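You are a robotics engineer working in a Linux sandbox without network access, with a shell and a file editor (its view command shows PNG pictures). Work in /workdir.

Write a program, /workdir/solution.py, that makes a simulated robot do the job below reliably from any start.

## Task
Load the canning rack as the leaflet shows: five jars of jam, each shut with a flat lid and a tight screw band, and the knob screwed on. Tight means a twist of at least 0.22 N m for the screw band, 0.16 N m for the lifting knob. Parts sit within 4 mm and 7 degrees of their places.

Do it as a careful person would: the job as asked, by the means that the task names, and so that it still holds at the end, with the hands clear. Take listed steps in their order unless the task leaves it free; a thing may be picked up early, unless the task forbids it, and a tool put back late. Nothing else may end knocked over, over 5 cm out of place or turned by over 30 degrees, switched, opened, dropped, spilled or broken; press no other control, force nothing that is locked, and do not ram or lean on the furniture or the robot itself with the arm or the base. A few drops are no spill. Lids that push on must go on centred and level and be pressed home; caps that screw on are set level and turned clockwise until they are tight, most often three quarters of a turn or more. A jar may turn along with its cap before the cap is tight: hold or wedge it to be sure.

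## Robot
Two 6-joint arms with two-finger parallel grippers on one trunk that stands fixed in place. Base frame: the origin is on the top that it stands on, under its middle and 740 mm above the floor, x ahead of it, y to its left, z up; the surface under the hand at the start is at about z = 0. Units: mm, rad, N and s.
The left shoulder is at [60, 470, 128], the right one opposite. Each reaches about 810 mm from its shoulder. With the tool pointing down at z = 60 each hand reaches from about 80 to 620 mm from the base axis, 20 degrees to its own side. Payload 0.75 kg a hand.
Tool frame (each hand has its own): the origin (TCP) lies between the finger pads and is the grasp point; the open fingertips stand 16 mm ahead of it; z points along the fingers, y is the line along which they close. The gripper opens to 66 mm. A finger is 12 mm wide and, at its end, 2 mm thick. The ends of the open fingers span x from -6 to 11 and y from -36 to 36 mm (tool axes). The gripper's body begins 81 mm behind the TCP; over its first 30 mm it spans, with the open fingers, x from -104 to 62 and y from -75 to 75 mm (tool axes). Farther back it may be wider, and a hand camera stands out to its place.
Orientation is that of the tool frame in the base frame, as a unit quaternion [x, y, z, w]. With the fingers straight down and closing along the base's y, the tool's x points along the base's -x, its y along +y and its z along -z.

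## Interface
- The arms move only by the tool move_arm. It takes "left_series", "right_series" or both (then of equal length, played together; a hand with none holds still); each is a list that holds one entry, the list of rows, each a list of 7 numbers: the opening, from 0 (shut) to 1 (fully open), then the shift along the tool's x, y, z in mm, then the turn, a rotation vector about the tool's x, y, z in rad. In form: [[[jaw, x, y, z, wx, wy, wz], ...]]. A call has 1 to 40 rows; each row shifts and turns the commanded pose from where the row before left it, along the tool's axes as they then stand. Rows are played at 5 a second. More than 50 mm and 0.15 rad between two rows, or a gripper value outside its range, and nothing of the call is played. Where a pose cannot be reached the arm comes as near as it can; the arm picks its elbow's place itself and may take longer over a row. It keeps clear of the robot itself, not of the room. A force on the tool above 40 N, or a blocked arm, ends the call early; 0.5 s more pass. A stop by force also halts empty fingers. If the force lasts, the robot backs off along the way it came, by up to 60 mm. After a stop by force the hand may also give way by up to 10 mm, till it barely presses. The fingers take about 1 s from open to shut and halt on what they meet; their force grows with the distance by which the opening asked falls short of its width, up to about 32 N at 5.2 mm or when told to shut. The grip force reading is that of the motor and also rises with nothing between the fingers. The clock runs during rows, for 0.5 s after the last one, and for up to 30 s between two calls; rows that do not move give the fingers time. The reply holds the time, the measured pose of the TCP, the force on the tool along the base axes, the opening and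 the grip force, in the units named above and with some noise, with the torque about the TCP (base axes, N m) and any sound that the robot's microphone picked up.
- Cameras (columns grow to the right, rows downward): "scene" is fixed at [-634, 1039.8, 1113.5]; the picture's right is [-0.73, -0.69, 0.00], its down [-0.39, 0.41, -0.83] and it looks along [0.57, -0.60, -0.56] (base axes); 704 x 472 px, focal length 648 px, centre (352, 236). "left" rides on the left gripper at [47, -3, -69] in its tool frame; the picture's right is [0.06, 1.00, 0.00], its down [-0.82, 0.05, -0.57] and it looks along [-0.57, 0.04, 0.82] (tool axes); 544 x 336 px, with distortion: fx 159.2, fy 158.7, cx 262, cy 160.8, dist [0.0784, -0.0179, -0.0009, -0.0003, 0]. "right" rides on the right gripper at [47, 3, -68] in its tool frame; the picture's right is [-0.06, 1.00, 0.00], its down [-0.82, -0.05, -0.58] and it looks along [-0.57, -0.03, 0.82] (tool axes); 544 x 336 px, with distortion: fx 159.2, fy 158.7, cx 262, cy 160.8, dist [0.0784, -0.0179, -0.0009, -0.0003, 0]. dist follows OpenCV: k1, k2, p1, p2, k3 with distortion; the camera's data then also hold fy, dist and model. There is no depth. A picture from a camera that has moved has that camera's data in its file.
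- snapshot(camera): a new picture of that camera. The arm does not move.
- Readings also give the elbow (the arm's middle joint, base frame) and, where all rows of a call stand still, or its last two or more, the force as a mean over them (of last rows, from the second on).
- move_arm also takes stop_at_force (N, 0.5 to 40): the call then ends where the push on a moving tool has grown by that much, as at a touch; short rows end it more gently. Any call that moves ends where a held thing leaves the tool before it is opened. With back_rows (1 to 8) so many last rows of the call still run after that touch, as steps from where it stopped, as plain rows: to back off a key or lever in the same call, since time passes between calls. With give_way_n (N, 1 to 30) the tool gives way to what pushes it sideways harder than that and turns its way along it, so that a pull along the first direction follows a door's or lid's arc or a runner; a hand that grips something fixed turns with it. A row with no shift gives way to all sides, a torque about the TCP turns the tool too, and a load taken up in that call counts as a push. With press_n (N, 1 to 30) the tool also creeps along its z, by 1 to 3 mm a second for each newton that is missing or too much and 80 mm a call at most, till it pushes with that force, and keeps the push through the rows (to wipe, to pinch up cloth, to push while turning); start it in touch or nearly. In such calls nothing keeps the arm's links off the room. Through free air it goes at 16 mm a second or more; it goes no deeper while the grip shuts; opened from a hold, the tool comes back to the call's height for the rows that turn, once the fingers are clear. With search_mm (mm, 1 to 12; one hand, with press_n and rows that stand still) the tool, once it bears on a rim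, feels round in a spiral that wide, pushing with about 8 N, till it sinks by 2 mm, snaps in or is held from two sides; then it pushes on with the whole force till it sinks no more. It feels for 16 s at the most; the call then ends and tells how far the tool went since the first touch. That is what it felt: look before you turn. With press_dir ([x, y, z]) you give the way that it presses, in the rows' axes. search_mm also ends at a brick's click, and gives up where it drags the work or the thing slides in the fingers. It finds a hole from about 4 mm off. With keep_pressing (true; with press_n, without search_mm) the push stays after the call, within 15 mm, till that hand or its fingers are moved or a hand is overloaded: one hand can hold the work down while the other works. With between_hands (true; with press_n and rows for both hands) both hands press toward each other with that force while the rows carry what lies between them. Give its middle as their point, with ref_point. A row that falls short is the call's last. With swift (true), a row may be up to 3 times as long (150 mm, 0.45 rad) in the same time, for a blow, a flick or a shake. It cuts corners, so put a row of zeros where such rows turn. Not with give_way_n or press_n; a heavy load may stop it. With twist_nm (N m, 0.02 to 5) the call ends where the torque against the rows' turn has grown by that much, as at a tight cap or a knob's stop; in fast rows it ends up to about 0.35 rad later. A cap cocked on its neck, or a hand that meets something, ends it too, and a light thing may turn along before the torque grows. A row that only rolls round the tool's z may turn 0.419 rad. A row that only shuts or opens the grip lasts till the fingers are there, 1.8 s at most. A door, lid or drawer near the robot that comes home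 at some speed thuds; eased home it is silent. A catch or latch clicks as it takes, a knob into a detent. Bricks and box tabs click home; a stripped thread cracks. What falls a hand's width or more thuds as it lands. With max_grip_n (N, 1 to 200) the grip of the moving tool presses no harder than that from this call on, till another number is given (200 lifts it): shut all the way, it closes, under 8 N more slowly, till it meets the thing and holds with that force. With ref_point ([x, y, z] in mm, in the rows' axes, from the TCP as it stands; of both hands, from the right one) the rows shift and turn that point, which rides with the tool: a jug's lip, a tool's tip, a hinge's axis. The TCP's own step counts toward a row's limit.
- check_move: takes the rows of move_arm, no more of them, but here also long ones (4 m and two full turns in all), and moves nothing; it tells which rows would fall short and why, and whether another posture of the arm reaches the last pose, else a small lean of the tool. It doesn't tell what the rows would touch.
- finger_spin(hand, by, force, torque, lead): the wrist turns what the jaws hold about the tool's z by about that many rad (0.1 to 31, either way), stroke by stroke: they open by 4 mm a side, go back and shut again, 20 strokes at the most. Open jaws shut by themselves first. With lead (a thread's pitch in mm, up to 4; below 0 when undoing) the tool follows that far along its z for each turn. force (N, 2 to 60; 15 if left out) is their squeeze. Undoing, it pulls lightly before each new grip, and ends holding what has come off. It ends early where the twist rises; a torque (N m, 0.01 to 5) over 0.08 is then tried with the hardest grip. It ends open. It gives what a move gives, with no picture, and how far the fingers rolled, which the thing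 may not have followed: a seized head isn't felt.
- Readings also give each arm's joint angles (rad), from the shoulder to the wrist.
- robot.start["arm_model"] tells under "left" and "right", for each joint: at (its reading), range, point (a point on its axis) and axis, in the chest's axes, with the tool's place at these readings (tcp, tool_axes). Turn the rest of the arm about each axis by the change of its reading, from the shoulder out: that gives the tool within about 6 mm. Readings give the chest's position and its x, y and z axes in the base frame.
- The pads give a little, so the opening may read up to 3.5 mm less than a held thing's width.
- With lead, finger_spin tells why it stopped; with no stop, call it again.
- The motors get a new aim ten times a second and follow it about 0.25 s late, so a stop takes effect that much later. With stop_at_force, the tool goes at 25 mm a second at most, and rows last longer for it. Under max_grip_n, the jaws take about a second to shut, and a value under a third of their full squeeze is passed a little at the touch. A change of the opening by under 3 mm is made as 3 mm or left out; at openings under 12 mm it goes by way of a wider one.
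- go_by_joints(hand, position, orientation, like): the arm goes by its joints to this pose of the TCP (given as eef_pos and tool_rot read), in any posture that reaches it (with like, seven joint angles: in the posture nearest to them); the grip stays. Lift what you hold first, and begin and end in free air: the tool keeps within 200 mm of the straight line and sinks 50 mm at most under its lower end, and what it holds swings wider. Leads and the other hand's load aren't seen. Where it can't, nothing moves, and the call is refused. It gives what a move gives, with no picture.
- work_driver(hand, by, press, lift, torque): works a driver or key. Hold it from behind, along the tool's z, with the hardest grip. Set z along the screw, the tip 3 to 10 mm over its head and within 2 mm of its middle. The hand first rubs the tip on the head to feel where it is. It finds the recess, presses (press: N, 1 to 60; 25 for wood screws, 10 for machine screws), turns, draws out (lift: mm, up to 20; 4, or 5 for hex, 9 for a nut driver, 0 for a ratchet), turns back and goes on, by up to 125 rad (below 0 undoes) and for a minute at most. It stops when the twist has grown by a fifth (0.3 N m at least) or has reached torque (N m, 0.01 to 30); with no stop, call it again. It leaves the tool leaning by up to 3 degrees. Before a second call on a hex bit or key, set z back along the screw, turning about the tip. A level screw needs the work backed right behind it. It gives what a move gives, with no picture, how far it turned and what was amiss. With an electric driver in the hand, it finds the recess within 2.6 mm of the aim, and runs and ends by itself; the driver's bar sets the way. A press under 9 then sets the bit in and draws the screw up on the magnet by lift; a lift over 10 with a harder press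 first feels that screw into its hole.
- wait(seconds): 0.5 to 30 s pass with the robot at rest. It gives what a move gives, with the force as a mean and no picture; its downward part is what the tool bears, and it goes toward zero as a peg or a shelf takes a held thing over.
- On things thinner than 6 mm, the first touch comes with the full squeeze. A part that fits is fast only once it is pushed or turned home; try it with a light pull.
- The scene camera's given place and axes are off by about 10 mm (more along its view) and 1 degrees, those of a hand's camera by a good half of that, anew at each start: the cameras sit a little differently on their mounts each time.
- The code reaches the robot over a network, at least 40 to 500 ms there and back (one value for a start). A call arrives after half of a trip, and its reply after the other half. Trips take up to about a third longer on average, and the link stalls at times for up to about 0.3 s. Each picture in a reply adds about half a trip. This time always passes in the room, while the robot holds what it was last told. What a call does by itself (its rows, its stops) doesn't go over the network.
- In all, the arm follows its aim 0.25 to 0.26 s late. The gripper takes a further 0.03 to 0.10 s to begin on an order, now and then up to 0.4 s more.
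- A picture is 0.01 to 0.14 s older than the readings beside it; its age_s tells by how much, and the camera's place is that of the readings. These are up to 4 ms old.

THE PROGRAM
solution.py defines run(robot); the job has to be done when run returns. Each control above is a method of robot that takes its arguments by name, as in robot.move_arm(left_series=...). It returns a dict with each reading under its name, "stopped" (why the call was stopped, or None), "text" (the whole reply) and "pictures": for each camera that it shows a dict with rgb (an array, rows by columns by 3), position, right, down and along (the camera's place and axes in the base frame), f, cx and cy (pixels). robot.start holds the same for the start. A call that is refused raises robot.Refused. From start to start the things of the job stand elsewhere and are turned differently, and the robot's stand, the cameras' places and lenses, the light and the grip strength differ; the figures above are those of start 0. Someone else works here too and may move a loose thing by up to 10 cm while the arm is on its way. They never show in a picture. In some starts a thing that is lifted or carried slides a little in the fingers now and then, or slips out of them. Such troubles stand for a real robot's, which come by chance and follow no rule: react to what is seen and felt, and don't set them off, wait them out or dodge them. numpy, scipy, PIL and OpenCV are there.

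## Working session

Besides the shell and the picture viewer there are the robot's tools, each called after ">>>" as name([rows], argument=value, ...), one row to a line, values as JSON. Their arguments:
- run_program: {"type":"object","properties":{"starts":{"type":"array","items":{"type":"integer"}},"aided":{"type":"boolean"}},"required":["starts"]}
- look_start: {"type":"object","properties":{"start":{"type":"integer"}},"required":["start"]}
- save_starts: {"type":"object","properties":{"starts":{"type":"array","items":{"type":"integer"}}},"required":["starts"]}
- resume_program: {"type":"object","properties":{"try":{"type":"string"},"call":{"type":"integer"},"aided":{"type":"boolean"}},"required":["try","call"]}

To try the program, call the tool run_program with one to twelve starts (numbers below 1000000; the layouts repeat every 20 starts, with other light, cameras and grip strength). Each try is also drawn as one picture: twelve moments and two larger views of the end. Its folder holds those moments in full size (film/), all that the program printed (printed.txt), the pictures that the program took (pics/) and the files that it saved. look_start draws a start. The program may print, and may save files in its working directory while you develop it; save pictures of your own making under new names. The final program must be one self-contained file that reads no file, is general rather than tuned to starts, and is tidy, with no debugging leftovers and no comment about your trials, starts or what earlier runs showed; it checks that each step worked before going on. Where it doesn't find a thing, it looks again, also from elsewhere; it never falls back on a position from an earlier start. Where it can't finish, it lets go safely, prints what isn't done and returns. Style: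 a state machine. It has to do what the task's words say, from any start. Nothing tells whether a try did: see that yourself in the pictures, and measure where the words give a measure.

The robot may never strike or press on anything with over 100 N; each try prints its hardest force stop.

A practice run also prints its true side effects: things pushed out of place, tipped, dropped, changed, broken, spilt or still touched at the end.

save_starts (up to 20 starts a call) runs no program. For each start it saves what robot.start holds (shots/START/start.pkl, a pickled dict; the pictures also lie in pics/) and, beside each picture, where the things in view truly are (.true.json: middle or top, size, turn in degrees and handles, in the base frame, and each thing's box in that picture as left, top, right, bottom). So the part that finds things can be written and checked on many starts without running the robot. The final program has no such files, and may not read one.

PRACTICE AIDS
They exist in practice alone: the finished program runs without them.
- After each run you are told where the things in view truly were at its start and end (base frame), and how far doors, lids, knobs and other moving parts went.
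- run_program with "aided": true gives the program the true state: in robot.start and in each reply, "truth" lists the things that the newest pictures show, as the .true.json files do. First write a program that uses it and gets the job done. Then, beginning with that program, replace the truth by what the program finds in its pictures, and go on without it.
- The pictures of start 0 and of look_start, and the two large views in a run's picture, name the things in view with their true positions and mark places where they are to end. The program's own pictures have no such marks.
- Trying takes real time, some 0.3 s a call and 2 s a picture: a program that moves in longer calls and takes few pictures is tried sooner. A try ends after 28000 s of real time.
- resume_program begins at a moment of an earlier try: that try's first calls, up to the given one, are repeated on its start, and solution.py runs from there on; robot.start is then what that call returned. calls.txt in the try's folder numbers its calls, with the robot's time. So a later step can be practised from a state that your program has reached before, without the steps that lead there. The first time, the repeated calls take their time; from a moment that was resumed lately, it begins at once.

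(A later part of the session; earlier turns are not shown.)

```bash
cd /workdir; sed -n 1,330p dev/p6_job.py
```

```text
# ---------------------------------------------------------------- the job

SLOT_RADIUS, RING_TOP, POST_TOP, POST_WIDTH = 70.0, 31.0, 100.0, 11.0
THREAD_LEAD, BAND_TRAVEL = 4.0, 5.0
TIP = np.array([2.6, 0.0, 16.0])
CLEAR = 145.0
EMPTY, JARRED, LIDDED, BANDED, SEATED, TIGHT = range(6)

# Its arm; how far below its top the fingertips go; the grip in N; how far its top rests above the rim
# (or the post's tip) that takes it; the length of the fit; and how far past its rest the hand aims.
Handling = namedtuple("Handling", "side depth grip rest entry beyond")
HANDLING = {JAR: Handling("right", 30.0, 200, 0.0, 25.0, 2.0), LID: Handling("left", 4.5, 12, 2.5, 3.0, -1.5),
            BAND: Handling("left", 11.0, 200, 9.5, 9.0, 1.5), KNOB: Handling("right", 11.0, 200, 22.0, 4.0, 2.0)}
STRETCH = {"left": ((70, 20), (640, 580)), "right": ((40, -540), (640, -60))}
OUTLOOKS = {"left": [(230, 150, 0), (370, 170, 0), (370, 330, 0), (230, 330, 0), (380, 450, 0), (240, 240, -1.5), (300, 400, 1.4)],
            "right": [(180, -250, 0), (340, -280, 0), (420, -330, 0), (260, -400, 0), (330, -180, 0), (200, -280, 1.8), (340, -380, -1.2)]}
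PARK = {"left": (290, 370, 215), "right": (290, -370, 215)}
WORK_SPOT, FRONT_RING = np.array([208.0, -36.0]), -0.41
NUDGES = [(0, 0), (0, 0), (1.5, 0), (-1.5, 0), (0, 1.5), (0, -1.5)]


def holding_jar(jar, way):
    """The tool's pose that pinches a jar's body, coming in low from the side that way points to."""
    return reaching(hand_axes(way + np.pi, np.pi / 2 - 0.42), [2.6, 0, 11], [*jar[:2, 3], 44])


def turning_band(jar, way):
    """The tool's pose that pinches a jar's band, leaning away from the hand that holds the jar."""
    return reaching(hand_axes(way + 0.08, 0.47), [2.6, 0, 13], [*jar[:2, 3], 69])


class Slot:
    """A wire ring of the rack, or its post: how far it is loaded, and where each arm has seen its rim."""

    def __init__(self, place):
        self.place, self.stage, self.rims = place, EMPTY, {}


class Job:
    """The state machine: each state is a method that returns the next one."""

    def __init__(self, robot):
        self.hands = {side: Hand(robot, side) for side in ("left", "right")}
        self.left, self.right = self.hands.values()
        self.slots = [Slot(SLOT_RADIUS * level(np.pi / 2 + i * 2 * np.pi / 5) + JAR.top * UP) for i in range(5)]
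        self.post = Slot(POST_TOP * UP)
        self.loose = {kind: [] for kind in HANDLING}
        self.stands = []
        self.rack = self.kind = self.slot = self.thing = None
        self.resume = self.fit_cameras
        self.tries = Counter()

    # ---- where things are

    @property
    def hand(self):
        return self.hands[HANDLING[self.kind].side]

    @property
    def seat(self):
        """The pose that the thing of the present step is to have."""
        return raised(self.rim(self.slot, self.hand), HANDLING[self.kind].rest)

    def other(self, hand):
        return self.left if hand is self.right else self.right

    def rim(self, slot, hand):
        """The pose of the rim of the slot's jar, or of the post's tip, as this hand knows it."""
        return slot.rims.get(hand.side, slot.rims.get("right", frame(origin=apply(self.rack, slot.place))))

    def note(self, kind, view):
        """Updates the list of loose things of a kind from a view."""
        found = [f for f in find_things(kind, view, *STRETCH[HANDLING[kind].side]) if apart(f[0], self.rack) > PLATE_RADIUS]
        for pose, quality in found:
            quality -= np.linalg.norm(view.eye - pose[:3, 3]) / 1500
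            near = [t for t in self.loose[kind] if apart(t[0], pose) < 0.8 * kind.width]
            if all(quality > q for _, q in near):
                self.forget(kind, pose)
                self.loose[kind].append((pose, quality))
        return [pose for pose, _ in found]

    def forget(self, kind, pose):
        self.loose[kind] = [t for t in self.loose[kind] if apart(t[0], pose) >= 0.8 * kind.width]

    def see_rack(self, view):
        """The rack's pose in a view, or None."""
        rack, count = track_rack(view, self.rack, (4, 4, 1.5, 0.006, 0.006, 0.03))
        spots = len(dark_spots(view, (-65, -65), (65, 65), rack))
        print('    rack', count, spots, difference(rack, self.rack))  #dbg
        if count >= max(15, 0.6 * spots):
            return rack
        return search_rack(view, self.rack[:2, 3] - 110, self.rack[:2, 3] + 110)

    def follow_rack(self, view, exact):
        """Takes over where a view shows the rack: exactly, or only if it was moved. Tells whether it shows."""
        rack = self.see_rack(view)
        if rack is None:
            return False
        rack = frame(rot(UP * heading_of(rack[:3, 0])), rack[:3, 3] * [1, 1, 0])
        moved = max(np.linalg.norm(apply(rack, s.place) - apply(self.rack, s.place)) for s in self.slots) > 6
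        if moved:
            print('    RACK MOVED', difference(rack, self.rack))  #dbg
            for slot in self.slots:
                slot.rims = {side: rack @ inv(self.rack) @ rim for side, rim in slot.rims.items()}
        if moved or exact:
            self.rack = rack
        return True

    def neighbours_show(self, hand, view):
        """Tells whether a view shows one of the other jars where it is known to be."""
        for slot in self.slots:
            if slot is not self.slot and slot.stage > EMPTY:
                kind = (JAR, LID, BAND)[min(slot.stage, BANDED) - 1]
                top = raised(self.rim(slot, hand), HANDLING[kind].rest - BAND_TRAVEL * (slot.stage > BANDED))
                seen, quality = fit_thing(kind, [view], top, [1.5, 1.5, 1, 0.01, 0.01])
                if quality > 0.6 and apart(seen, top) < 3.5:
                    return True
        return False

    # ---- how the hands get there

    def clearance(self, pose, width, own):
        """How far the gripper at this pose keeps from all but the thing at own."""
        posts = [(0, 0, 52, 70), (0, 0, 40, 900), (*self.rack[:2, 3], PLATE_RADIUS + 3, PLATE_TOP)]
        others = [(self.rim(self.post, self.right), 6, 0) if self.post.stage == EMPTY else (self.rim(self.post, self.right), 16, 22)]
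        others += [(self.rim(s, self.right), 33, RING_TOP - JAR.top) for s in self.slots]
        others += [(self.rim(s, self.right), 29, 9.5 if s.stage == BANDED else 4.5) for s in self.slots if s.stage > EMPTY]
        others += [(p, kind.width / 2, 2) for kind, things in self.loose.items() for p, _ in things]
        others += [(p, 16, -3) for p in self.stands]
        posts += [(*p[:2, 3], radius, p[2, 3] + more) for p, radius, more in others if apart(p, own) > 25]
        points, posts = apply(pose, gripper_points(width)), np.array(posts)
        gaps = np.maximum(np.linalg.norm(points[:, None, :2] - posts[:, :2], axis=2) - posts[:, 2], points[:, 2:] - posts[:, 3])
        behind = max(own[0, 3] + 45, 405) + 0.4 * points[:, 2] - points[:, 0]  # the leaflet leans behind the things
        return min(gaps.min(), behind.min())

    def best_heading(self, hand, pose_at, own, least=60.0):
        """The heading near the arm's own bearing at which the tool's pose is best reached and clear, or None; and its cost."""
        bearing, best = hand.bearing(own[:3, 3]), None
        for turn in sorted(np.arange(-3.0, 3.01, 0.2), key=abs):
            if 3 * abs(turn) >= least:
                break
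            pose = pose_at(bearing + turn)
            cost = 3 * abs(turn) + 0.5 * max(0.0, np.linalg.norm(hand.wrist(raised(pose, 25))) - 562)
            if cost < least and hand.posture(pose) is not None and hand.posture(raised(pose, 25)) is not None:
                gap = self.clearance(pose, FULL_OPENING, own)
                cost += 2 * max(0.0, 12 - gap)
                if gap > 0 and cost < least:
                    best, least = bearing + turn, cost
        return best, least

    def best_lean(self, hand, kind, *tops):
        """The lean with which the hand best takes or sets a thing at all these poses, and its heading at the first."""
        best, least = None, 100.0
        for lean in (0.0,) if kind is KNOB else sorted(np.arange(-0.4, 0.49, 0.08).round(2), key=abs):
            cost, headings = 15 * abs(lean), []
            for top in tops:
                heading, more = self.best_heading(hand, lambda a: self.grasp(kind, top, a, lean), top, least - cost)
                cost, headings = cost + more, headings + [heading]
            if None not in headings:
                best, least = (lean, headings[0]), cost
        if best is None:
            raise Trouble(f"the {hand.side} arm can't reach the {kind.name} at {np.round(tops[0][:3, 3])}")
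        return best

    def free_sweep(self, hand, own, height):
        """The first heading and the angle of the longest clockwise stroke that the upright hand can make there."""
        headings = hand.bearing(own[:3, 3]) + np.arange(2.8, -2.81, -0.2)
        poses = [frame(hand_axes(a), [*own[:2, 3], height]) for a in headings]
        free = [hand.posture(pose) is not None and self.clearance(pose, FULL_OPENING, own) > 5 for pose in poses]
        strokes = [(i, n) for n in range(17, 4, -1) for i in sorted(range(len(free) - n), key=lambda i: abs(i + n / 2 - 14))
                   if all(free[i:i + n + 1])]
        if not strokes:
            raise Trouble(f"the {hand.side} hand has no room to turn at {np.round(own[:2, 3])}")
        return headings[strokes[0][0]], 0.2 * strokes[0][1]

    def best_hands(self, jar):
        """The hand that holds a jar and the side that it comes from, with the most room for both hands."""
        outward, options = heading_of(jar[:3, 3] - self.rack[:3, 3]), []
        for holder, sign in ((self.left, 1), (self.right, -1)):
            for way in sign * np.arange(0.4, 2.7, 0.1):
                if abs(wrap(way - outward)) > 1.0:
                    continue
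                hold, turn, turner = holding_jar(jar, way), turning_band(jar, way), self.other(holder)
                back = shifted(hold, 25 * level(way))
                postures = [holder.posture(pose, -1) for pose in (hold, back, raised(back, 110))]
                if any(q is None or q[4] > -0.2 for q in postures) or any(turner.posture(raised(turn, up)) is None for up in (0, 65)):
                    continue
                gaps = [self.clearance(pose, FULL_OPENING, jar) for pose in (hold, back, turn)]
                options.append((np.minimum(gaps, 18).min() + 0.05 * np.minimum(gaps, 25).sum() - 3 * abs(abs(way) - 1.5), holder.side, way))
        if not options or max(options)[0] < -1:
            raise Trouble("the hands have no room at a jar")
        print('    hands', max(options))  #dbg
        return self.hands[max(options)[1]], max(options)[2]

    @staticmethod
    def grasp(kind, thing, heading, lean):
        """The tool's pose that takes the thing."""
        axes = swing(UP, thing[:3, 2]) @ hand_axes(heading, lean)
        return reaching(axes, TIP, thing[:3, 3] - HANDLING[kind].depth * thing[:3, 2])

    @staticmethod
    def setting(hand, seat, heading):
        """The tool's pose that puts what it holds at the seat."""
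        axes = hand_axes(heading)
        return reaching(swing(axes @ hand.held[:3, 2], seat[:3, 2]) @ axes, hand.held[:3, 3], seat[:3, 3])

    def park(self, hand):
        pose = frame(hand_axes(0), PARK[hand.side])
        if hand.q[4] < 0:
            hand.swing_to(hand.posture(pose))
        elif apart(hand.pose, pose) > 20:
            hand.fly(pose, CLEAR)

    def withdraw(self, hand):
        """Opens the hand and takes it out, back along its fingers and then up."""
        if hand.pose[2, 3] < CLEAR - 12:
            hand.let_go()
            if hand.q[4] < 0:
                back = shifted(hand.pose, -25 * unit(hand.pose[:3, 2] * [1, 1, 0]))
                hand.move(back, raised(back, 155 - back[2, 3]))
            else:
                hand.move(shifted(hand.pose, -22 * hand.pose[:3, 2]), hand.above(hand.pose, CLEAR), step=[12, 30])

    def views_of(self, hand, top, lean, heading):
        """Views of a place in the rack: from where the hand is if that is above it, and then from several sides."""
        if apart(hand.pose, top) < 25 and hand.pose[2, 3] < top[2, 3] + 85:
            yield hand.look()
        for turn, height in ((0, 45), (0.5, 60), (-0.5, 60)):
            pose = hand.within_reach(frame(hand_axes(heading + turn, lean), top[:3, 3] + height * UP))
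            if pose is not None and self.clearance(pose, FULL_OPENING, top) > 3:
                hand.fly(pose, CLEAR)
                yield hand.look()

    def look_at(self, hand, kind, top, lean, heading, spread):
        """Measures a thing in the rack from above; None if it doesn't show."""
        for view in self.views_of(hand, top, lean, heading):
            seen, quality = fit_thing(kind, [view], top, spread)
            print('    look', kind.name, seen[:3, 3].round(1), difference(seen, top)[:5], '%.2f %.2f' % (quality, face_share(kind, view, seen)))  #dbg
            if quality > 0.6 and face_share(kind, view, seen) > 0.3:
                return seen
        return None

    def set_down(self, hand, seat, heading, entry, beyond):
        """Lowers what the hand holds toward the seat; gives the height that is left."""
        foot = apply(hand.held, -hand.kind.height * UP)
        left = hand.lower(self.setting(hand, seat, heading), foot, entry, beyond)
        if not hand.holds():
            raise Trouble(f"the {hand.kind.name} slipped out of the fingers")
        return left

    # ---- states: getting ready

    def fit_cameras(self):
        """Finds where each camera sits on its hand."""
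        for hand in (self.right, self.left):
            views = [hand.look()]
            for width in (40, 20, 55, 30):
                hand.set_jaw(width)
                views.append(hand.look())
                mount = find_mount(views[-3:], hand.nominal) if len(views) >= 3 else None
                if mount is not None:
                    break
            hand.set_jaw(FULL_OPENING)
            if mount is None:
                raise Trouble(f"the {hand.side} camera doesn't show its fingers")
            hand.mount = mount
        self.resume = self.fit_arms
        return self.resume

    def fit_arms(self):
        """Finds the errors of the joint readings, by looking at the rack from several sides with each hand."""
        sightings = []
        for hand in (self.left, self.right):
            self.park(self.other(hand))
            place, count = None, 0
            if sightings:
                place = (self.left.forward(sightings[-1][1])[0] @ sightings[-1][2])[:3, 3]
            for turn, back, height, lean in ((0, 130, 230, 0.15), (0.7, 70, 170, 0.3), (-0.7, 70, 170, 0.3), (0, 30, 200, 0.4),
                                             (0, 150, 150, 0), (0.4, 110, 240, 0.2), (-0.4, 110, 240, 0.2), (0, 190, 260, 0.3)):
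                aim = np.array([330.0, -40, 0]) if place is None else place
                heading = hand.bearing(aim) + turn
                pose = hand.within_reach(frame(hand_axes(heading, lean), aim * [1, 1, 0] - back * level(heading) + height * UP))
                if pose is None or np.hypot(*pose[:2, 3]) < 190 or count >= 5:
                    continue
                hand.fly(pose, CLEAR)
                view = hand.look()
                rack = search_rack(view, (120, -220), (540, 140))
                if rack is not None and track_rack(view, rack)[1] >= 70:
                    sightings.append((hand, hand.q.copy(), inv(view.tool) @ rack))
                    place, count = rack[:3, 3], count + 1
            if count < 3:
                raise Trouble(f"the {hand.side} hand doesn't see the rack")
        self.rack, worst = find_offsets([self.left, self.right], sightings)
        print("    offsets", np.degrees([self.left.offsets, self.right.offsets]).ravel(), worst, len(sightings), self.rack[:3, 3])  #dbg
        if worst > 3.5:
            self.left.offsets, self.right.offsets = np.zeros((2, 6))
            raise Trouble("the sightings of the rack don't agree")
        self.resume = self.fetch_rack
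        return self.resume

    def rack_spot(self, views):
        """The bare place on the table that lies nearest to where both arms work best."""
        bare = False
        for view in views:
            wood, seen, points = view.plan(view.colours["wood"], (40, -260), (540, 180), 0.0, 2.0)
            bare = bare | (seen & (wood > 0.5))
        bare |= np.linalg.norm(points[..., :2] - self.rack[:2, 3], axis=2) < PLATE_RADIUS + 6
        bare = ndimage.binary_closing(np.pad(bare, 2, "edge"), iterations=2)[2:-2, 2:-2]
        room = 2.0 * ndimage.distance_transform_edt(np.pad(bare, 1))[1:-1, 1:-1]
        off = np.linalg.norm((points[..., :2] - WORK_SPOT) * [1.5, 1], axis=2)
        cost = off + 1.5 * np.maximum(114 - room, 0) + 30 * np.maximum(PLATE_RADIUS + 4 - room, 0)
        best = np.unravel_index(np.argmin(cost), cost.shape)
        print("    spot", points[best], room[best])  #dbg
        if room[best] < PLATE_RADIUS or off[best] > 70:
            raise Trouble("there is no bare place for the rack")
        return points[best]

    def fetch_rack(self):
        """Carries the empty rack by its post to where both arms reach all of it."""
        hand, views = self.right, []
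        for x, y, heading in ((200, -40, 1.3), (200, -160, 0.9), (190, -100, 0)):
            hand.fly(frame(hand_axes(heading), (x, y, 250)), CLEAR)
            views.append(hand.look())
            self.note(JAR, views[-1])
        self.follow_rack(views[-1], True)
        spot = self.rack_spot(views)
        heading = hand.bearing(self.rack[:3, 3])

        def hold(lean):
```

```bash
cd /workdir; sed -n 330,620p dev/p6_job.py
```

```text
        def hold(lean):
            return reaching(hand_axes(heading, lean), TIP, apply(self.rack, 62 * UP))

        lean = next((v for v in (0, 0.1, 0.2, 0.3, 0.4) if hand.posture(raised(hold(v), 35)) is not None), 0.4)
        hand.jaw = 45 / FULL_OPENING
        hand.fly(hand.above(shifted(hold(lean), -25 * level(heading)), CLEAR), CLEAR)
        before = self.rack
        if not self.follow_rack(hand.look(), True) or apart(self.rack, before) > 15:
            raise Trouble("the rack isn't where it was")
        hand.move(raised(hold(lean), 25), hold(lean), step=20)
        hand.settle_at(hold(lean), within=1.2)
        hand.grip(POST_WIDTH)
        taken = hand.pose
        turn = min((wrap(FRONT_RING - heading_of(self.rack[:3, :3] @ s.place)) for s in self.slots), key=abs)
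        goal = nudged(self.rack, np.r_[spot - self.rack[:3, 3], 0, 0, turn])
        put = goal @ inv(self.rack) @ taken
        hand.settle_at(raised(taken, 22), within=4)
        hand.move(raised(put, 22), step=15)
        hand.settle_at(raised(put, 10), within=2)
        hand.move(raised(put, -1), step=4, free=False)
        print('    down', difference(hand.pose, put), turn)  #dbg
        self.rack = hand.pose @ inv(taken) @ self.rack
        self.withdraw(hand)
        hand.move(shifted(hand.pose, -40 * level(heading) + 25 * UP))
        if not self.follow_rack(hand.look(), True) or np.linalg.norm(difference(self.rack, goal) * [1, 1, 0, 0, 0, 100]) > 12:
            raise Trouble("the rack isn't where it was to go")
        self.resume = self.plan
        return self.resume

    # ---- states: loading

    def plan(self):
        """Picks the next step, in the leaflet's order."""
        self.resume = self.plan
        stage = min(slot.stage for slot in self.slots)
        if stage == TIGHT:
            self.kind, self.slot = KNOB, self.post
            if self.post.stage == TIGHT:
                return self.finish
        else:
            self.kind = (JAR, LID, BAND)[min(stage, LIDDED)]
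            shoulder = self.hand.shoulder
            self.slot = max((s for s in self.slots if s.stage == stage), key=lambda s: np.linalg.norm(apply(self.rack, s.place) - shoulder))
            if stage >= BANDED:
                return self.run_down if stage == BANDED else self.tighten
        self.park(self.other(self.hand))
        if self.kind is LID and "left" not in self.slot.rims:
            return self.sight_rims
        return self.find

    def sight_rims(self):
        """Measures the rims of the open jars with the hand that will shut them."""
        hand = self.left
        for slot in self.slots:
            if "left" not in slot.rims:
                guess = self.rim(slot, hand)
                seen = self.look_at(hand, JAR, guess, *self.best_lean(hand, LID, guess), [2.5, 2.5, 1.5, 0.01, 0.01])
                if seen is None:
                    raise Trouble("a jar's rim doesn't show")
                slot.rims["left"] = upright(seen)
        return self.plan

    def find(self):
        """Finds a loose thing of the kind and looks at it from above."""
        kind, hand = self.kind, self.hand
        hand.jaw = 1.0
        outlooks = list(OUTLOOKS[hand.side])
        for _ in range(25):
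            if not self.loose[kind]:
                if not outlooks:
                    break
                x, y, heading = outlooks.pop(0)
                hand.fly(frame(hand_axes(heading), (x, y, 230)), CLEAR)
                view = hand.look()
                for other in HANDLING:
                    if HANDLING[other].side == hand.side:
                        self.note(other, view)
                continue
            guess = max(self.loose[kind], key=lambda t: min(t[1], 0.7) - apart(t[0], self.rack) / 3000)[0]
            self.forget(kind, guess)
            try:
                lean, heading = self.best_lean(hand, kind, guess, self.seat)
            except Trouble:
                continue
            print('    guess', guess[:3, 3], guess[:3, 2], lean, heading)  #dbg
            hand.fly(hand.above(frame(hand_axes(heading, lean), guess[:3, 3]), max(CLEAR, guess[2, 3] + 95)), CLEAR)
            near = [pose for pose in self.note(kind, hand.look()) if apart(pose, guess) < 25]
            if near:
                self.thing = near[0]
                return self.pick
        raise Trouble(f"no loose {kind.name} is to be seen within reach")

    def pick(self):
        """Measures the thing from close by, takes it and lifts it."""
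        kind, hand, how = self.kind, self.hand, HANDLING[self.kind]
        self.forget(kind, self.thing)
        lean, heading = self.best_lean(hand, kind, self.thing, self.seat)
        for _ in range(3):
            guess = self.thing
            hand.move(hand.above(shifted(self.grasp(kind, guess, heading, lean), (how.depth + 28) * guess[:3, 2] * [1, 1, 0]), guess[2, 3] + 44))
            view = hand.look()
            self.thing, quality = fit_thing(kind, [view], guess, [2.5, 2.5, 2.5, 0.07, 0.07])
            print('    near', self.thing[:3, 3].round(1), self.thing[:3, 2], '%.2f %.2f' % (quality, face_share(kind, view, self.thing)), lean)  #dbg
            if quality < 0.6 or face_share(kind, view, self.thing) < 0.3:
                self.note(kind, view)
                raise Trouble(f"the {kind.name} isn't where it was seen")
            if angle(self.thing[:3, 2], UP) < 0.085:
                self.thing = upright(self.thing)
            if apart(self.thing, guess) < 4 and angle(self.thing[:3, 2], guess[:3, 2]) < 0.08:
                break
        pose, axis = self.grasp(kind, self.thing, heading, lean), self.thing[:3, 2]
        if how.depth > 15:
            hand.move(shifted(pose, (how.depth + 8) * axis), settle=0)
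        hand.line_up(pose, TIP, 2.0, axis)
        hand.inch(TIP, apply(pose, TIP))
        print('    at', apply(hand.pose, TIP) - apply(pose, TIP), difference(hand.pose, pose)[3:])  #dbg
        hand.take(kind, self.thing, how.grip)
        if kind is LID and self.thing[2, 3] < 30:
            self.stands.append(self.thing)
        hand.move(shifted(pose, 15 * axis), hand.above(pose, pose[2, 3] + 50), step=[10, 25])
        hand.check_hold(hand.look())
        return self.place

    def place(self):
        """Carries the thing to its place and sets it in."""
        kind, hand, slot, how = self.kind, self.hand, self.slot, HANDLING[self.kind]
        for _ in range(3):
            seat = self.seat
            heading = self.best_heading(hand, lambda a: self.setting(hand, seat, a), seat)[0]
            if heading is None:
                raise Trouble(f"the {kind.name}'s place can't be reached")
            hand.fly(hand.above(self.setting(hand, seat, heading), hand.carry_height), hand.carry_height)
            self.resume = self.inspect
            view = hand.look()
            hand.check_hold(view)
            if not self.follow_rack(view, hand is self.right) and not self.neighbours_show(hand, view):
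                raise Trouble("the rack doesn't show")
            if apart(self.seat, seat) < 8:
                break
        for nudge in NUDGES:
            left = self.set_down(hand, shifted(self.seat, [*nudge, 0]), heading, how.entry, how.beyond)
            if left < 4.0 - how.beyond:
                if kind is KNOB:
                    return self.screw_knob
                self.withdraw(hand)
                return self.inspect
            hand.move(raised(hand.pose, how.entry + 18 - left), step=10)
            hand.check_hold(hand.look())
        raise Trouble(f"the {kind.name} doesn't go into its place")

    def inspect(self):
        """Checks that the thing sits in its place; one that sits badly is taken again."""
        kind, hand, slot, seat = self.kind, self.hand, self.slot, self.seat
        self.resume = self.inspect
        for view in self.views_of(hand, seat, *self.best_lean(hand, kind, seat)):
            seen, quality = fit_thing(kind, [view], seat, [2.5, 2.5, 0.5, 0.01, 0.01] if kind is LID else [2.5, 2.5, 2.5, 0.05, 0.05])
            face = face_share(kind, view, seen)
            print('    placed', seen[:3, 3].round(1), difference(seen, seat)[:5], '%.2f %.2f' % (quality, face), 'jam %.3f' % share_of(view, "jam", seat, [14, 17, 19, 21]))  #dbg
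            if kind is LID:
                sits = face > 0.7 and (quality < 0.7 or apart(seen, seat) < 3.5) and share_of(view, "jam", seat, [14, 17, 19, 21]) < 0.02
            else:
                sits = face > 0.3 and quality > 0.6 and np.linalg.norm(difference(seen, seat) * [1, 1, 1, 40, 40, 0]) < 5.0
            if sits:
                if kind is JAR:
                    slot.rims["right"] = frame(origin=[*seen[:2, 3], JAR.top])
                slot.stage += 1
                return self.plan
            self.thing, quality = fit_thing(kind, [view], seat, [6, 6, 4, 0.15, 0.15])
            print('    badly', self.thing[:3, 3].round(1), difference(self.thing, seat)[:5], '%.2f %.2f' % (quality, face_share(kind, view, self.thing)))  #dbg
            if quality > 0.7 and face_share(kind, view, self.thing) > 0.5 and np.linalg.norm(difference(self.thing, seat) * [1, 1, 1, 40, 40, 0]) > 4.5:
                return self.pick
        return self.plan

    # ---- states: screwing

    def run_down(self):
        """Turns a band down its thread until the jar turns along."""
        hand, slot = self.right, self.slot
        self.park(self.left)
        guess = raised(self.rim(slot, hand), HANDLING[BAND].rest)
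        heading, sweep = self.free_sweep(hand, guess, guess[2, 3])
        top = self.look_at(hand, BAND, guess, 0, heading, [2.5, 2.5, 2.5, 0.03, 0.03])
        if top is None:
            raise Trouble("a band doesn't show")
        print('    sweep', heading - hand.bearing(top[:3, 3]), sweep)  #dbg
        strokes = int(np.ceil(9.4 / sweep))
        for stroke in range(strokes):
            sunk = min(BAND_TRAVEL, stroke * sweep * THREAD_LEAD / (2 * np.pi))
            hand.settle_at(frame(hand_axes(heading), [*top[:2, 3], guess[2, 3] + 8 - sunk]), within=1.5, step=12)
            hand.grip(BAND.width)
            was = hand.pose  #dbg
            turned = hand.play(hand.bear(9) + hand.roll(sweep))
            print('    stroke', turned, hand.width, '%.2f' % hand.twist, hand.pose[:3, 3] - was[:3, 3])  #dbg
            hand.let_go()
            if not turned:
                raise Trouble("the hand was stopped while it turned a band")
            if stroke < strokes - 1:
                hand.play(hand.roll(-sweep))
        hand.move(raised(hand.pose, 36), step=15)
        seen, quality = fit_thing(BAND, [hand.look()], raised(top, -BAND_TRAVEL), [2.5, 2.5, 2.5, 0.03, 0.03])
        print('    after', seen[:3, 3].round(1), difference(seen, top)[:5], '%.2f' % quality)  #dbg
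        if quality > 0.6:
            change = (seen[:3, 3] - slot.rims.get("right", seen)[:3, 3]) * [1, 1, 0]
            slot.rims = {side: shifted(rim, change) for side, rim in slot.rims.items()}
        hand.rise(CLEAR)
        slot.stage = SEATED
        return self.plan

    def tighten(self):
        """One hand holds the jar while the other twists its band tight."""
        slot = self.slot
        holder, way = self.best_hands(self.rim(slot, self.right))
        turner = self.other(holder)
        self.park(turner)
        if holder.q[4] > 0:
            self.park(holder)
        hold = holding_jar(self.rim(slot, holder), way)
        back = shifted(hold, 25 * level(way))
        holder.jaw = turner.jaw = 1.0
        holder.swing_to(holder.posture(raised(back, 110), -1))
        holder.move(raised(back, 15))
        holder.settle_at(back, within=1.5)
        holder.look()  #dbg
        holder.move(hold, step=10)
        print('    holder', difference(holder.pose, hold))  #dbg
        holder.grip(JAR.width)
        holder.play(holder.bear(0))
        print('    holder', holder.width, difference(holder.pose, hold))  #dbg
        guess = raised(self.rim(slot, turner), HANDLING[BAND].rest - BAND_TRAVEL)
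        turner.fly(raised(turning_band(guess, way), 65), CLEAR)
        top, quality = fit_thing(BAND, [turner.look()], guess, [2.5, 2.5, 1.5, 0.02, 0.02])
        print('    band', difference(top, guess)[:5], '%.2f' % quality)  #dbg
        pose = turning_band(top if quality > 0.55 else guess, way)
        turner.move(raised(pose, 18))
        turner.settle_at(pose, within=1.5, step=8)
        turner.grip(BAND.width)
        start, twists = turner.pose, [turner.twist]
        while len(twists) < 12 and twists[-1] < 0.45 and turner.play(turner.roll(0.025, 0.015)):
            twists.append(turner.twist)
        print('    twists', np.array(twists), difference(turner.pose, start), turner.reply[turner.side + '_moment'], turner.width)  #dbg
        self.withdraw(turner)
        self.park(turner)
        self.withdraw(holder)
        slot.stage = TIGHT if twists[-1] >= 0.45 else BANDED
        if slot.stage != TIGHT:
            raise Trouble("a band didn't come tight")
        return self.plan

    def screw_knob(self):
        return None

    # ---- states: the end

    def finish(self):
        for hand in self.hands.values():
            self.park(hand)

    def recover(self):
        """Gets both hands free after a step that did not work; the step is then tried anew."""
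        for hand in sorted(self.hands.values(), key=lambda h: h.q[4] < 0):
            hand.play(hand.still(1))
            if hand.holds():
                heading = self.best_heading(hand, lambda a: self.setting(hand, self.thing, a), self.thing)[0]
                if heading is None:
                    heading = hand.bearing(self.thing[:3, 3])
                hand.fly(hand.above(self.setting(hand, self.thing, heading), hand.carry_height), hand.carry_height)
                self.set_down(hand, self.thing, heading, 8, HANDLING[hand.kind].beyond)
            self.withdraw(hand)
            hand.jaw, hand.kind = 1.0, None
            if hand.q[4] < 0:
                self.park(self.other(hand))
                self.park(hand)
        return self.resume

    def give_up(self):
        return None

    def step(self, state):
        """Runs a state and gives the next. A state that keeps coming up with nothing gained ends the job."""
        progress = (state.__name__, self.resume.__name__ if self.slot is None else sum(s.stage for s in self.slots + [self.post]))
        self.tries[progress] += 1
        if self.tries[progress] > 6:
            return self.give_up
        try:
            return state()
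        except (Trouble, self.left.robot.Refused) as trouble:
            print(f"{state.__name__}: {trouble}")
            print('    TROUBLE')  #dbg
            return self.recover
```

```bash
cd /workdir; cat dev/p3_view.py dev/p4_things.py
```

```text
# ---------------------------------------------------------------- pictures

# A finger's outline in the tool frame, with y counted from the inner face: far edge, tip, near edge.
FINGER = np.array([[[-2.28, 0, 15.85], [-26.96, 6.89, -52.07]],
                   [[-2.28, 0, 15.85], [7.48, 0, 15.87]],
                   [[7.48, 1.78, 15.87], [17.83, 24.64, -35.95]]])


def blur(image, sigma):
    return cv2.GaussianBlur(image, (0, 0), sigma)


def sample(image, uv):
    """The image's values at pixel places."""
    flat = np.asarray(uv, np.float32).reshape(-1, 2)
    padded = np.resize(flat, (-(-max(len(flat), 1) // 256), 256, 2))
    values = cv2.remap(image, padded, None, cv2.INTER_LINEAR, borderMode=cv2.BORDER_REPLICATE)
    return values.reshape(-1, *image.shape[2:])[:len(flat)].reshape(uv.shape[:-1] + image.shape[2:])


def fit(residual, x, spread, scale=0.5, rounds=4):
    """Robust Gauss-Newton for residuals in pixels; x is drawn toward 0 with the given spread."""
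    x, spread = np.array(x, float), np.asarray(spread, float)
    for _ in range(rounds):
        r = residual(x)
        slopes = np.stack([(residual(x + e * 1e-3) - r) * 1e3 for e in np.diag(spread)], 1)
        weighted = slopes.T / (scale ** 2 + r ** 2)
        x -= spread * np.linalg.solve(weighted @ slopes + np.eye(len(x)), weighted @ r + x / spread)
    return x


def steepest(profiles, steps, reach):
    """Where each profile (sampled every half pixel) rises most within reach, and by how much."""
    rise = profiles[:, 4:] - profiles[:, :-4]
    places = steps[2:-2]
    best = np.where(np.abs(places) <= reach, rise * (1 - 0.3 * (places / reach) ** 2), -np.inf).argmax(1)
    near = np.clip(best[:, None] + np.arange(-3, 4), 0, len(places) - 1)
    weights = np.maximum(np.take_along_axis(rise, near, 1), 0) ** 3 + 1e-12
    return (weights * places[near]).sum(1) / weights.sum(1), rise[np.arange(len(rise)), best]


def across(uv, normals, reach):
    """Pixel places along each normal, and their distances."""
    steps = np.arange(-np.ceil(reach) - 2.5, np.ceil(reach) + 2.6, 0.5)
    return uv[:, None] + steps[:, None] * normals[:, None], steps


def camera_pose(picture):
    axes = np.array([picture["right"], picture["down"], picture["along"]]).T
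    return frame(rot(rotvec(axes)), picture["position"])


class View:
    """A picture of a hand's camera, with the tool's pose and the camera's place on the tool."""

    def __init__(self, picture, tool, mount, width):
        self.rgb = blur(picture["rgb"].astype(np.float32), 0.5)
        self.grey = self.rgb.mean(2)
        self.size = np.array(self.grey.shape[::-1])
        self.focal = np.array([picture["f"], picture.get("fy", picture["f"])])
        self.centre = np.array([picture["cx"], picture["cy"]]) - 0.5
        self.dist = picture.get("dist", np.zeros(5))
        self.tool, self.mount, self.width = tool, mount, width
        self.free = self.beside_fingers()

    @property
    def pose(self):
        return self.tool @ self.mount

    @property
    def eye(self):
        return self.pose[:3, 3]

    @cached_property
    def colours(self):
        """For each colour of the job, 1 at the pixels that have it."""
        red, green, blue = np.log(blur(self.rgb, 0.7) + 3).transpose(2, 0, 1)
        red, blue = red - green, blue - green
        wood = (red > 0.0) & (red < 0.6) & (blue < -0.14) & (red + blue > -0.25)
        teal = (red < -0.13) & (red + blue < -0.1) & (blue > -0.16)
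        dark = self.grey < 0.58 * np.percentile(self.grey[self.free > 0], 40)
        masks = {"jam": (red > 0.3) & (red + blue > 0.27),
                 "steel": (red + blue > -0.07) & (red < 0.22) & (blue > -0.14) & (self.grey > 50),
                 "gold": (blue < -0.16) & (red + blue < -0.16),
                 "black": dark & (red + blue > -0.1) & (red < 0.3),
                 "wood": wood, "teal": teal, "table": wood | teal}
        return {name: blur(mask.astype(np.float32), 0.7) for name, mask in masks.items()}

    def pixels(self, local):
        """Pixel places of points in the camera's frame."""
        k1, k2, p1, p2 = self.dist[:4]
        depth = np.maximum(local[..., 2], 1.0)
        x, y = local[..., 0] / depth, local[..., 1] / depth
        r2 = np.minimum(x * x + y * y, 3.6)
        gain = 1 + r2 * (k1 + r2 * k2)
        return np.stack([x * gain + 2 * p1 * x * y + p2 * (r2 + 2 * x * x),
                         y * gain + p1 * (r2 + 2 * y * y) + 2 * p2 * x * y], -1) * self.focal + self.centre

    def project(self, points, pose=None):
        """Pixel places of points in the base frame, or in the frame of the given pose."""
        return self.pixels(apply(inv(self.pose) if pose is None else inv(self.pose) @ pose, points))

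    def rays(self, uv):
        local = np.concatenate([(uv - self.centre) / self.focal, np.ones(uv.shape[:-1] + (1,))], -1)
        for _ in range(8):
            local[..., :2] += 0.9 * (uv - self.pixels(local)) / self.focal
        return unit(local @ self.pose[:3, :3].T)

    def on_plane(self, uv, height, pose=np.eye(4)):
        """Where the pixels' rays meet the plane at this height, in the frame of the pose."""
        eye, rays = apply(inv(pose), self.eye), self.rays(uv) @ pose[:3, :3]
        return eye + rays * ((height - eye[2]) / np.minimum(rays[..., 2:], -1e-3))

    def beside_fingers(self):
        """1 for the pixels that show neither the fingers nor the picture's border."""
        free = np.zeros(self.grey.shape, np.uint8)
        free[3:-3, 3:-3] = 1
        shares = np.linspace(0, 1.15, 12)[:, None]
        far, _, near = FINGER[:, :1] + shares * (FINGER[:, 1:] - FINGER[:, :1])
        for side in (1, -1):
            outline = (np.vstack([far[::-1], FINGER[1, 1:], near]) + [0, self.width / 2, 0]) * [1, side, 1]
            uv = self.project(outline, self.tool)
            edge = self.centre[0] + side * 900
            uv = np.vstack([uv, [[edge, uv[-1, 1] - 25], [edge, 900], [uv[0, 0], 900]]])
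            cv2.fillPoly(free, [uv.round().astype(np.int32)], 0)
        return cv2.erode(free, np.ones((5, 5), np.uint8)).astype(np.float32)

    def hide(self, pose, radius, height):
        """Leaves out the pixels that a round thing with its top at this pose covers."""
        circle = radius * np.array([level(a) for a in np.linspace(0, 2 * np.pi, 24)])
        uv = self.project(np.vstack([circle, circle - height * UP]), pose)
        cv2.fillConvexPoly(self.free, cv2.convexHull(uv.round().astype(np.int32)), 0.0)

    def shows(self, uv):
        return sample(self.free, uv) > 0.9

    def plan(self, image, low, high, height, cell, pose=None):
        """The image as seen from above on a level plane: values, visibility and the cells' places."""
        x, y = np.meshgrid(np.arange(low[0], high[0], cell), np.arange(low[1], high[1], cell), indexing="ij")
        points = np.stack([x, y, np.full(x.shape, float(height))], -1)
        uv = self.project(points, pose)
        return sample(image, uv), self.shows(uv), points


def find_mount(views, nominal):
    """The camera's true place on the tool, from the outlines of the fingers; None if they don't fit."""
    shares = [np.linspace(0.08, 0.92, 24), np.linspace(0.25, 0.75, 4), np.linspace(0.08, 0.85, 24)]
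    line = np.vstack([a + t[:, None] * (b - a) for (a, b), t in zip(FINGER, shares)])
    ahead = np.vstack([np.tile(unit(b - a), (len(t), 1)) for (a, b), t in zip(FINGER, shares)])
    outward = np.r_[np.full(24, -1.0), np.ones(28)]
    spread = np.array([6, 6, 10, 0.01, 0.01, 0.01])

    def mount(x):
        return nominal @ frame(rot(x[3:]), x[:3])

    def outline(view, x):
        points = np.stack([line, line + ahead]) + [0, view.width / 2, 0]
        uv, beyond = view.pixels(apply(inv(mount(x)), np.concatenate([points, points * [1, -1, 1]], 1)))
        return uv, unit(beyond - uv)[:, ::-1] * [1, -1] * np.r_[outward, -outward][:, None]

    def contrast(x, gap):
        total = 0.0
        for view, soft in zip(views, softened):
            uv, normals = outline(view, x)
            total += np.clip(sample(soft, uv + gap * normals) - sample(soft, uv - gap * normals), -0.3, 0.6).mean()
        return total

    def misfit(x):
        return np.concatenate([((outline(view, x)[0] - uv) * normals).sum(1)[ok] for view, uv, normals, ok in edges])

    softened = [np.log(blur(view.grey, 1.5) + 5) for view in views]
    draws, x = np.random.default_rng(0), np.zeros(6)
    for count, width, gap in ((500, 0.85, 8), (300, 0.3, 5), (200, 0.1, 3)):
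        x = max([x, *(x + draws.normal(size=(count, 6)) * spread * width)], key=lambda v: contrast(v, gap))
    for reach in (8, 5, 3, 2.5):
        edges = []
        for view in views:
            uv, normals = outline(view, x)
            places, steps = across(uv, normals, reach)
            profiles = sample(view.grey, places)
            rough = steepest(np.log(profiles + 10), steps, reach)[0]
            uv = uv + rough[:, None] * normals
            places, steps = across(uv, normals, 1.5)
            offsets, rise = steepest(sample(view.grey, places), steps, 1.5)
            inside = ((uv > 3) & (uv < view.size - 4)).all(1)
            edges.append((view, uv + offsets[:, None] * normals, normals, inside & (rise > 8)))
        x = fit(misfit, x, spread, 0.4)
    return mount(x) if (np.abs(misfit(x)) < 0.6).sum() > 50 * len(views) else None


# ---------------------------------------------------------------- the rack

PLATE_RADIUS, PLATE_TOP, HOLE_PITCH = 101.0, 6.0, 12.0
HOLES = np.array([HOLE_PITCH * (k + 4 / 3) * level(2 * np.pi * i / count) + PLATE_TOP * UP
                  for k, count in enumerate((8, 14, 20, 27, 33, 39, 46)) for i in range(count)])
HOLE_TREE = cKDTree(HOLES)


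def dark_spots(view, low, high, pose=None):
    """Pixel places of the hole-sized dark spots at the height of the rack's plate."""
    shade, seen, points = view.plan(np.log(view.grey + 5), low, high, PLATE_TOP, 0.75, pose)
    spots = blur(shade, 4.0) - blur(shade, 1.7)
    i, j = np.nonzero(((spots == ndimage.maximum_filter(spots, 9)) & (spots > 0.09) & seen)[2:-2, 2:-2])
    i, j = i + 2, j + 2
    top, before, after = spots[i, j], np.stack([spots[i - 1, j], spots[i, j - 1]]), np.stack([spots[i + 1, j], spots[i, j + 1]])
    places = points[i, j]
    places[:, :2] += (0.375 * (after - before) / (2 * top - after - before + 1e-9)).T
    return view.project(places, pose)


def match_holes(view, uv, rack, spread, gates=(3.5, 2.0, 1.2)):
    """Fits the rack's pose to the dark spots; gives it and the number of holes that match."""
    x = np.zeros(6)
    for gate in gates:
        gaps, which = HOLE_TREE.query(view.on_plane(uv, PLATE_TOP, nudged(rack, x)))
        near = gaps < gate
        if near.sum() < 8:
            return rack, 0
        x = fit(lambda v: (view.project(HOLES[which[near]], nudged(rack, v)) - uv[near]).ravel(), x, spread, gate / 4, 3)
    rack = nudged(rack, x)
    return rack, int((HOLE_TREE.query(view.on_plane(uv, PLATE_TOP, rack))[0] < 0.9).sum())


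def search_rack(view, low, high):
    """The rack's pose from the pattern of its holes, looked for in a stretch of the top; or None."""
    uv = dark_spots(view, np.subtract(low, PLATE_RADIUS), np.add(high, PLATE_RADIUS))
    red, green, blue = sample(blur(view.rgb, 3), uv).T
    uv = uv[(red < 1.35 * blue) & (green < 1.25 * red)]
    if len(uv) < 40:
        return None
    spots = view.on_plane(uv, PLATE_TOP)[:, :2]
    tree = cKDTree(spots)
    regular = (np.abs(tree.query(spots, 5)[0][:, 1:] - 13) < 4.5).sum(1) >= 3
    if regular.sum() < 25:
        return None
    middle = spots[regular][np.argmax(cKDTree(spots[regular]).query_ball_point(spots[regular], 70, return_length=True))]
    for _ in range(4):
        middle = spots[regular & (np.linalg.norm(spots - middle, axis=1) < 110)].mean(0)
    near = np.linalg.norm(spots - middle, axis=1) < 135
    uv, spots = uv[near], spots[near]
    centres = middle + np.stack(np.meshgrid(*[np.arange(-50, 50.1, 1.25)] * 2), -1).reshape(-1, 2)
    rounds = np.linalg.norm(spots - centres[:, None], axis=2) / HOLE_PITCH
    scales = np.arange(0.92, 1.081, 0.02)
    scores = np.array([(np.cos(2 * np.pi * (rounds * s - 4 / 3)) * (rounds * s < 7.9)).sum(1) for s in scales])
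    scores[scores < ndimage.maximum_filter(scores.reshape(-1, 81, 81), 3).reshape(scores.shape)] = 0
    spread = np.array([15, 15, 15, 0.06, 0.06, 0.06])
    best, most = None, 39
    for s, c in zip(*np.unravel_index(np.argsort(-scores, axis=None)[:4], scores.shape)):
        start = frame(origin=view.eye + scales[s] * (np.r_[centres[c], 0] - view.eye))

        def off_circle(x):
            radii = np.hypot(*view.on_plane(uv, PLATE_TOP, nudged(start, x))[:, :2].T) / HOLE_PITCH - 4 / 3
            return HOLE_PITCH * (radii - np.clip(np.round(radii), 0, 6))

        rack = nudged(start, fit(off_circle, np.zeros(6), spread, 1.0, 6))
        places = view.on_plane(uv, PLATE_TOP, rack)
        turns = [rot(UP * a) for a in np.radians(np.arange(0, 360, 0.75))]
        turn = max(turns, key=lambda t: np.exp(-HOLE_TREE.query(places @ t)[0] ** 2 / 4).sum())
        rack, count = match_holes(view, uv, rack @ frame(turn), spread)
        if count > most:
            best, most = rack, count
        if count > 0.7 * len(uv):
            break
    return None if best is None else track_rack(view, best)[0]


def track_rack(view, rack, spread=(6, 6, 6, 0.03, 0.03, 0.03)):
    """The rack's pose near a known one, and the number of holes that bear it out."""
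    uv = dark_spots(view, (-102, -102), (102, 102), rack)
    return match_holes(view, uv, rack, spread)

# ---------------------------------------------------------------- jars, lids, bands and the knob

RADIAL = np.array([level(a) for a in np.linspace(0, 2 * np.pi, 72, endpoint=False)])
OPPONENT = np.array([[0.17, 1.0, 0.35], [0.17, -1.0, 0.35], [0.17, 0.0, -0.7]])
MAT_TOP = 8.0


class Kind:
    """A round thing. Its pose has the origin in the middle of its top and z up its axis.

    Each ring of its outline is (radius, height, side, inner, tint). Side 1 is the arc toward the
    camera and -1 the far one; an inner ring is seen against what lies inside it; tint is 1 where the
    kind's colour is on the thing's own side of the ring and -1 where it is on the other.
    """

    def __init__(self, name, width, height, top, slant, colour, face, rings):
        self.name, self.width, self.height, self.top, self.slant = name, width, height, top, slant
        self.colour, self.face, self.rings = colour, face, np.array(rings, float)

    def outline(self, view, pose):
        """Points of the outline that the view shows, their pixels, the way into the thing and their tints."""
        eye = apply(inv(pose), view.eye)
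        radius, height, side, inner, _ = self.rings.T[:, :, None]
        points = radius[..., None] * RADIAL + height[..., None] * UP
        sight = unit(eye - points)
        shown = (sight * RADIAL).sum(2) * side > 0.03
        for k in np.flatnonzero(inner):
            passing = points + sight * ((height[k] - height) / sight[..., 2])[..., None]
            blocked = (inner > 0) & (np.hypot(passing[..., 0], passing[..., 1]) > radius[k] - 0.3)
            blocked[k] = False
            shown &= ~blocked
        ring, place = np.nonzero(shown)
        points, inward = points[shown], RADIAL[place] * (2 * inner[ring] - 1)
        uv = view.project(points, pose)
        normals = unit(view.project(points + np.cross(UP, inward), pose) - uv)[:, ::-1] * [1, -1]
        normals *= np.sign(((view.project(points + inward, pose) - uv) * normals).sum(1))[:, None]
        clear = view.shows(uv - 3 * normals) & view.shows(uv)
        return points[clear], uv[clear], normals[clear], self.rings[ring[clear], 4]


JAR = Kind("jar", 55, 66, 72, 0.17, "jam", (0, 17), [(21.5, -8.9, -1, 1, -1), (20.9, 0, 1, 1, -1), (24.4, 0.2, -1, 0, 0)])
LID = Kind("lid", 50, 5, 19, 0.05, "steel", (0, 23), [(25.05, 0, -1, 0, 1), (25.1, -0.5, 1, 0, 1)])
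BAND = Kind("band", 57, 15, 21, 0.15, "gold", (21, 28), [(28.6, -0.5, -1, 0, 1), (20.5, -0.5, 1, 1, 1), (28.1, -15.8, 1, 0, 1)])
KNOB = Kind("knob", 32, 26, 30, 0.05, "black", (0, 14), [(15.7, -2.2, -1, 0, 1), (15.7, -13.6, 1, 0, 1)])


def colour_edges(view, uv, normals, reach):
    """Where the colour first leaves the background's, along each normal; and whether it does so clearly."""
    for span, softness in ((reach, 12.0), (1.0, 1e3)):
        places, steps = across(uv, normals, span)
        colours = sample(view.rgb, places) @ OPPONENT
        gap = np.linalg.norm(colours - colours[:, :3].mean(1, keepdims=True), axis=2)
        offsets, rise = steepest(gap * softness / (gap + softness), steps, span)
        uv = uv + offsets[:, None] * normals
    return uv, rise > 3.0


def search_outline(kind, views, guess, spread):
    """The nudge of the guess, out of many random ones, that lays the outline on the strongest edges."""
    draws, middle, scatter = np.random.default_rng(0), np.zeros(6), np.diag(spread ** 2)
    for gap in (4.0, 3.0, 2.5, 2.0, 1.5):
        tries = draws.multivariate_normal(middle, scatter, 250)
        turns = Rotation.from_rotvec(tries[:, 3:]).as_matrix() @ guess[:3, :3]
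        scores = -0.004 * ((tries / spread) ** 2).sum(1)
        for view in views:
            points, _, normals, tints = kind.outline(view, nudged(guess, middle))
            uv = view.project(points @ turns.transpose(0, 2, 1) + (guess[:3, 3] + tries[:, :3])[:, None])
            within, without = uv + gap * normals, uv - gap * normals
            contrast = np.linalg.norm((sample(view.rgb, within) - sample(view.rgb, without)) @ OPPONENT, axis=2)
            colour = view.colours[kind.colour]
            marks = contrast / (contrast + 20) + 0.5 * tints * (sample(colour, within) - sample(colour, without))
            scores += marks.sum(1) / max(len(points), 20) / len(views)
        best = tries[np.argsort(-scores)[:20]]
        middle, scatter = best.mean(0), 1.5 * np.cov(best.T) + np.diag((0.04 * spread) ** 2)
    return middle


def fit_thing(kind, views, guess, spread, search=True):
    """The pose near the guess that fits the outline in these views, and the share of the outline that bears it out."""
    spread = np.r_[spread, 1e-6]
    x = search_outline(kind, views, guess, spread) if search else np.zeros(6)

    def misfit(x):
        pose = nudged(guess, x)
        return np.concatenate([((view.project(points, pose) - uv) * normals).sum(1) for view, points, uv, normals in edges])

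    for reach in (3, 2, 1.5):
        edges, count = [], 0
        for view in views:
            points, uv, normals, _ = kind.outline(view, nudged(guess, x))
            uv, clear = colour_edges(view, uv, normals, reach)
            edges.append((view, points[clear], uv[clear], normals[clear]))
            count += len(points)
        if count < 25:
            return guess, 0.0
        x = fit(misfit, x, spread, 0.25 * reach, 3)
    return nudged(guess, x), float((np.abs(misfit(x)) < 0.7).sum() / max(count, 45))


def disc(inside, outside, cell):
    steps = np.arange(-np.ceil(outside / cell), np.ceil(outside / cell) + 1) * cell
    radii = np.hypot(*np.meshgrid(steps, steps))
    kernel = ((radii >= inside) & (radii <= outside)).astype(np.float32)
    return kernel / kernel.sum()


def likely_places(kind, view, low, high, height):
    """Places at this height where a patch of the kind's colour and size shows, the best first."""
    colour, seen, points = view.plan(view.colours[kind.colour], np.subtract(low, 40), np.add(high, 40), height, 2.0)
    seen = (seen & (np.linalg.norm((points - view.eye)[..., :2], axis=2) < 1.7 * (view.eye[2] - height))).astype(np.float32)

    def share(inside, outside):
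        kernel = disc(inside, outside, 2.0)
        shown = cv2.filter2D(seen, -1, kernel, borderType=cv2.BORDER_CONSTANT)
        return cv2.filter2D(colour * seen, -1, kernel, borderType=cv2.BORDER_CONSTANT) / (shown + 0.02), shown

    inside, outside = kind.face
    score, shown = share(inside, outside)
    score = score - 0.8 * share(outside + 5, outside + 10)[0] - (share(0, inside - 7)[0] if inside else 0)
    score = blur(np.where(shown > 0.7, score, 0), 1.0)
    peaks = (score == ndimage.maximum_filter(score, 11)) & (score > 0.3)
    places = points[peaks][np.argsort(-score[peaks])]
    return [p for p in places if (p[:2] > low).all() and (p[:2] < high).all()][:12]


def share_of(view, colour, pose, radii):
    """How much of these circles round the pose's origin has the colour, of what the view shows of them."""
    uv = view.project(RADIAL * np.reshape(radii, (-1, 1, 1)), pose).reshape(-1, 2)
    shown = view.shows(uv)
    return float(sample(view.colours[colour], uv)[shown].sum() / max(shown.sum(), 1))


def face_share(kind, view, pose):
    inside, outside = kind.face
    return share_of(view, kind.colour, pose, np.linspace(inside + 1.5, outside - 3, 3))


def find_things(kind, view, low, high):
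    """The things of a kind that the view shows standing in a stretch of the table: (pose, quality) each."""
    found = []
    for place in likely_places(kind, view, low, high, kind.top):
        if any(np.linalg.norm(pose[:3, 3] - place) < 0.6 * kind.width for pose, _ in found):
            continue
        pose, quality = fit_thing(kind, [view], frame(origin=place), [4, 4, 3, kind.slant, kind.slant])
        clear = share_of(view, "table", frame(origin=pose[:3, 3]), kind.width / 2 + np.array([10, 18]))
        if quality > 0.6 and abs(pose[2, 3] - kind.top) < 14 and face_share(kind, view, pose) > 0.4 and clear > 0.35:
            found.append((pose, quality))
    return found
```

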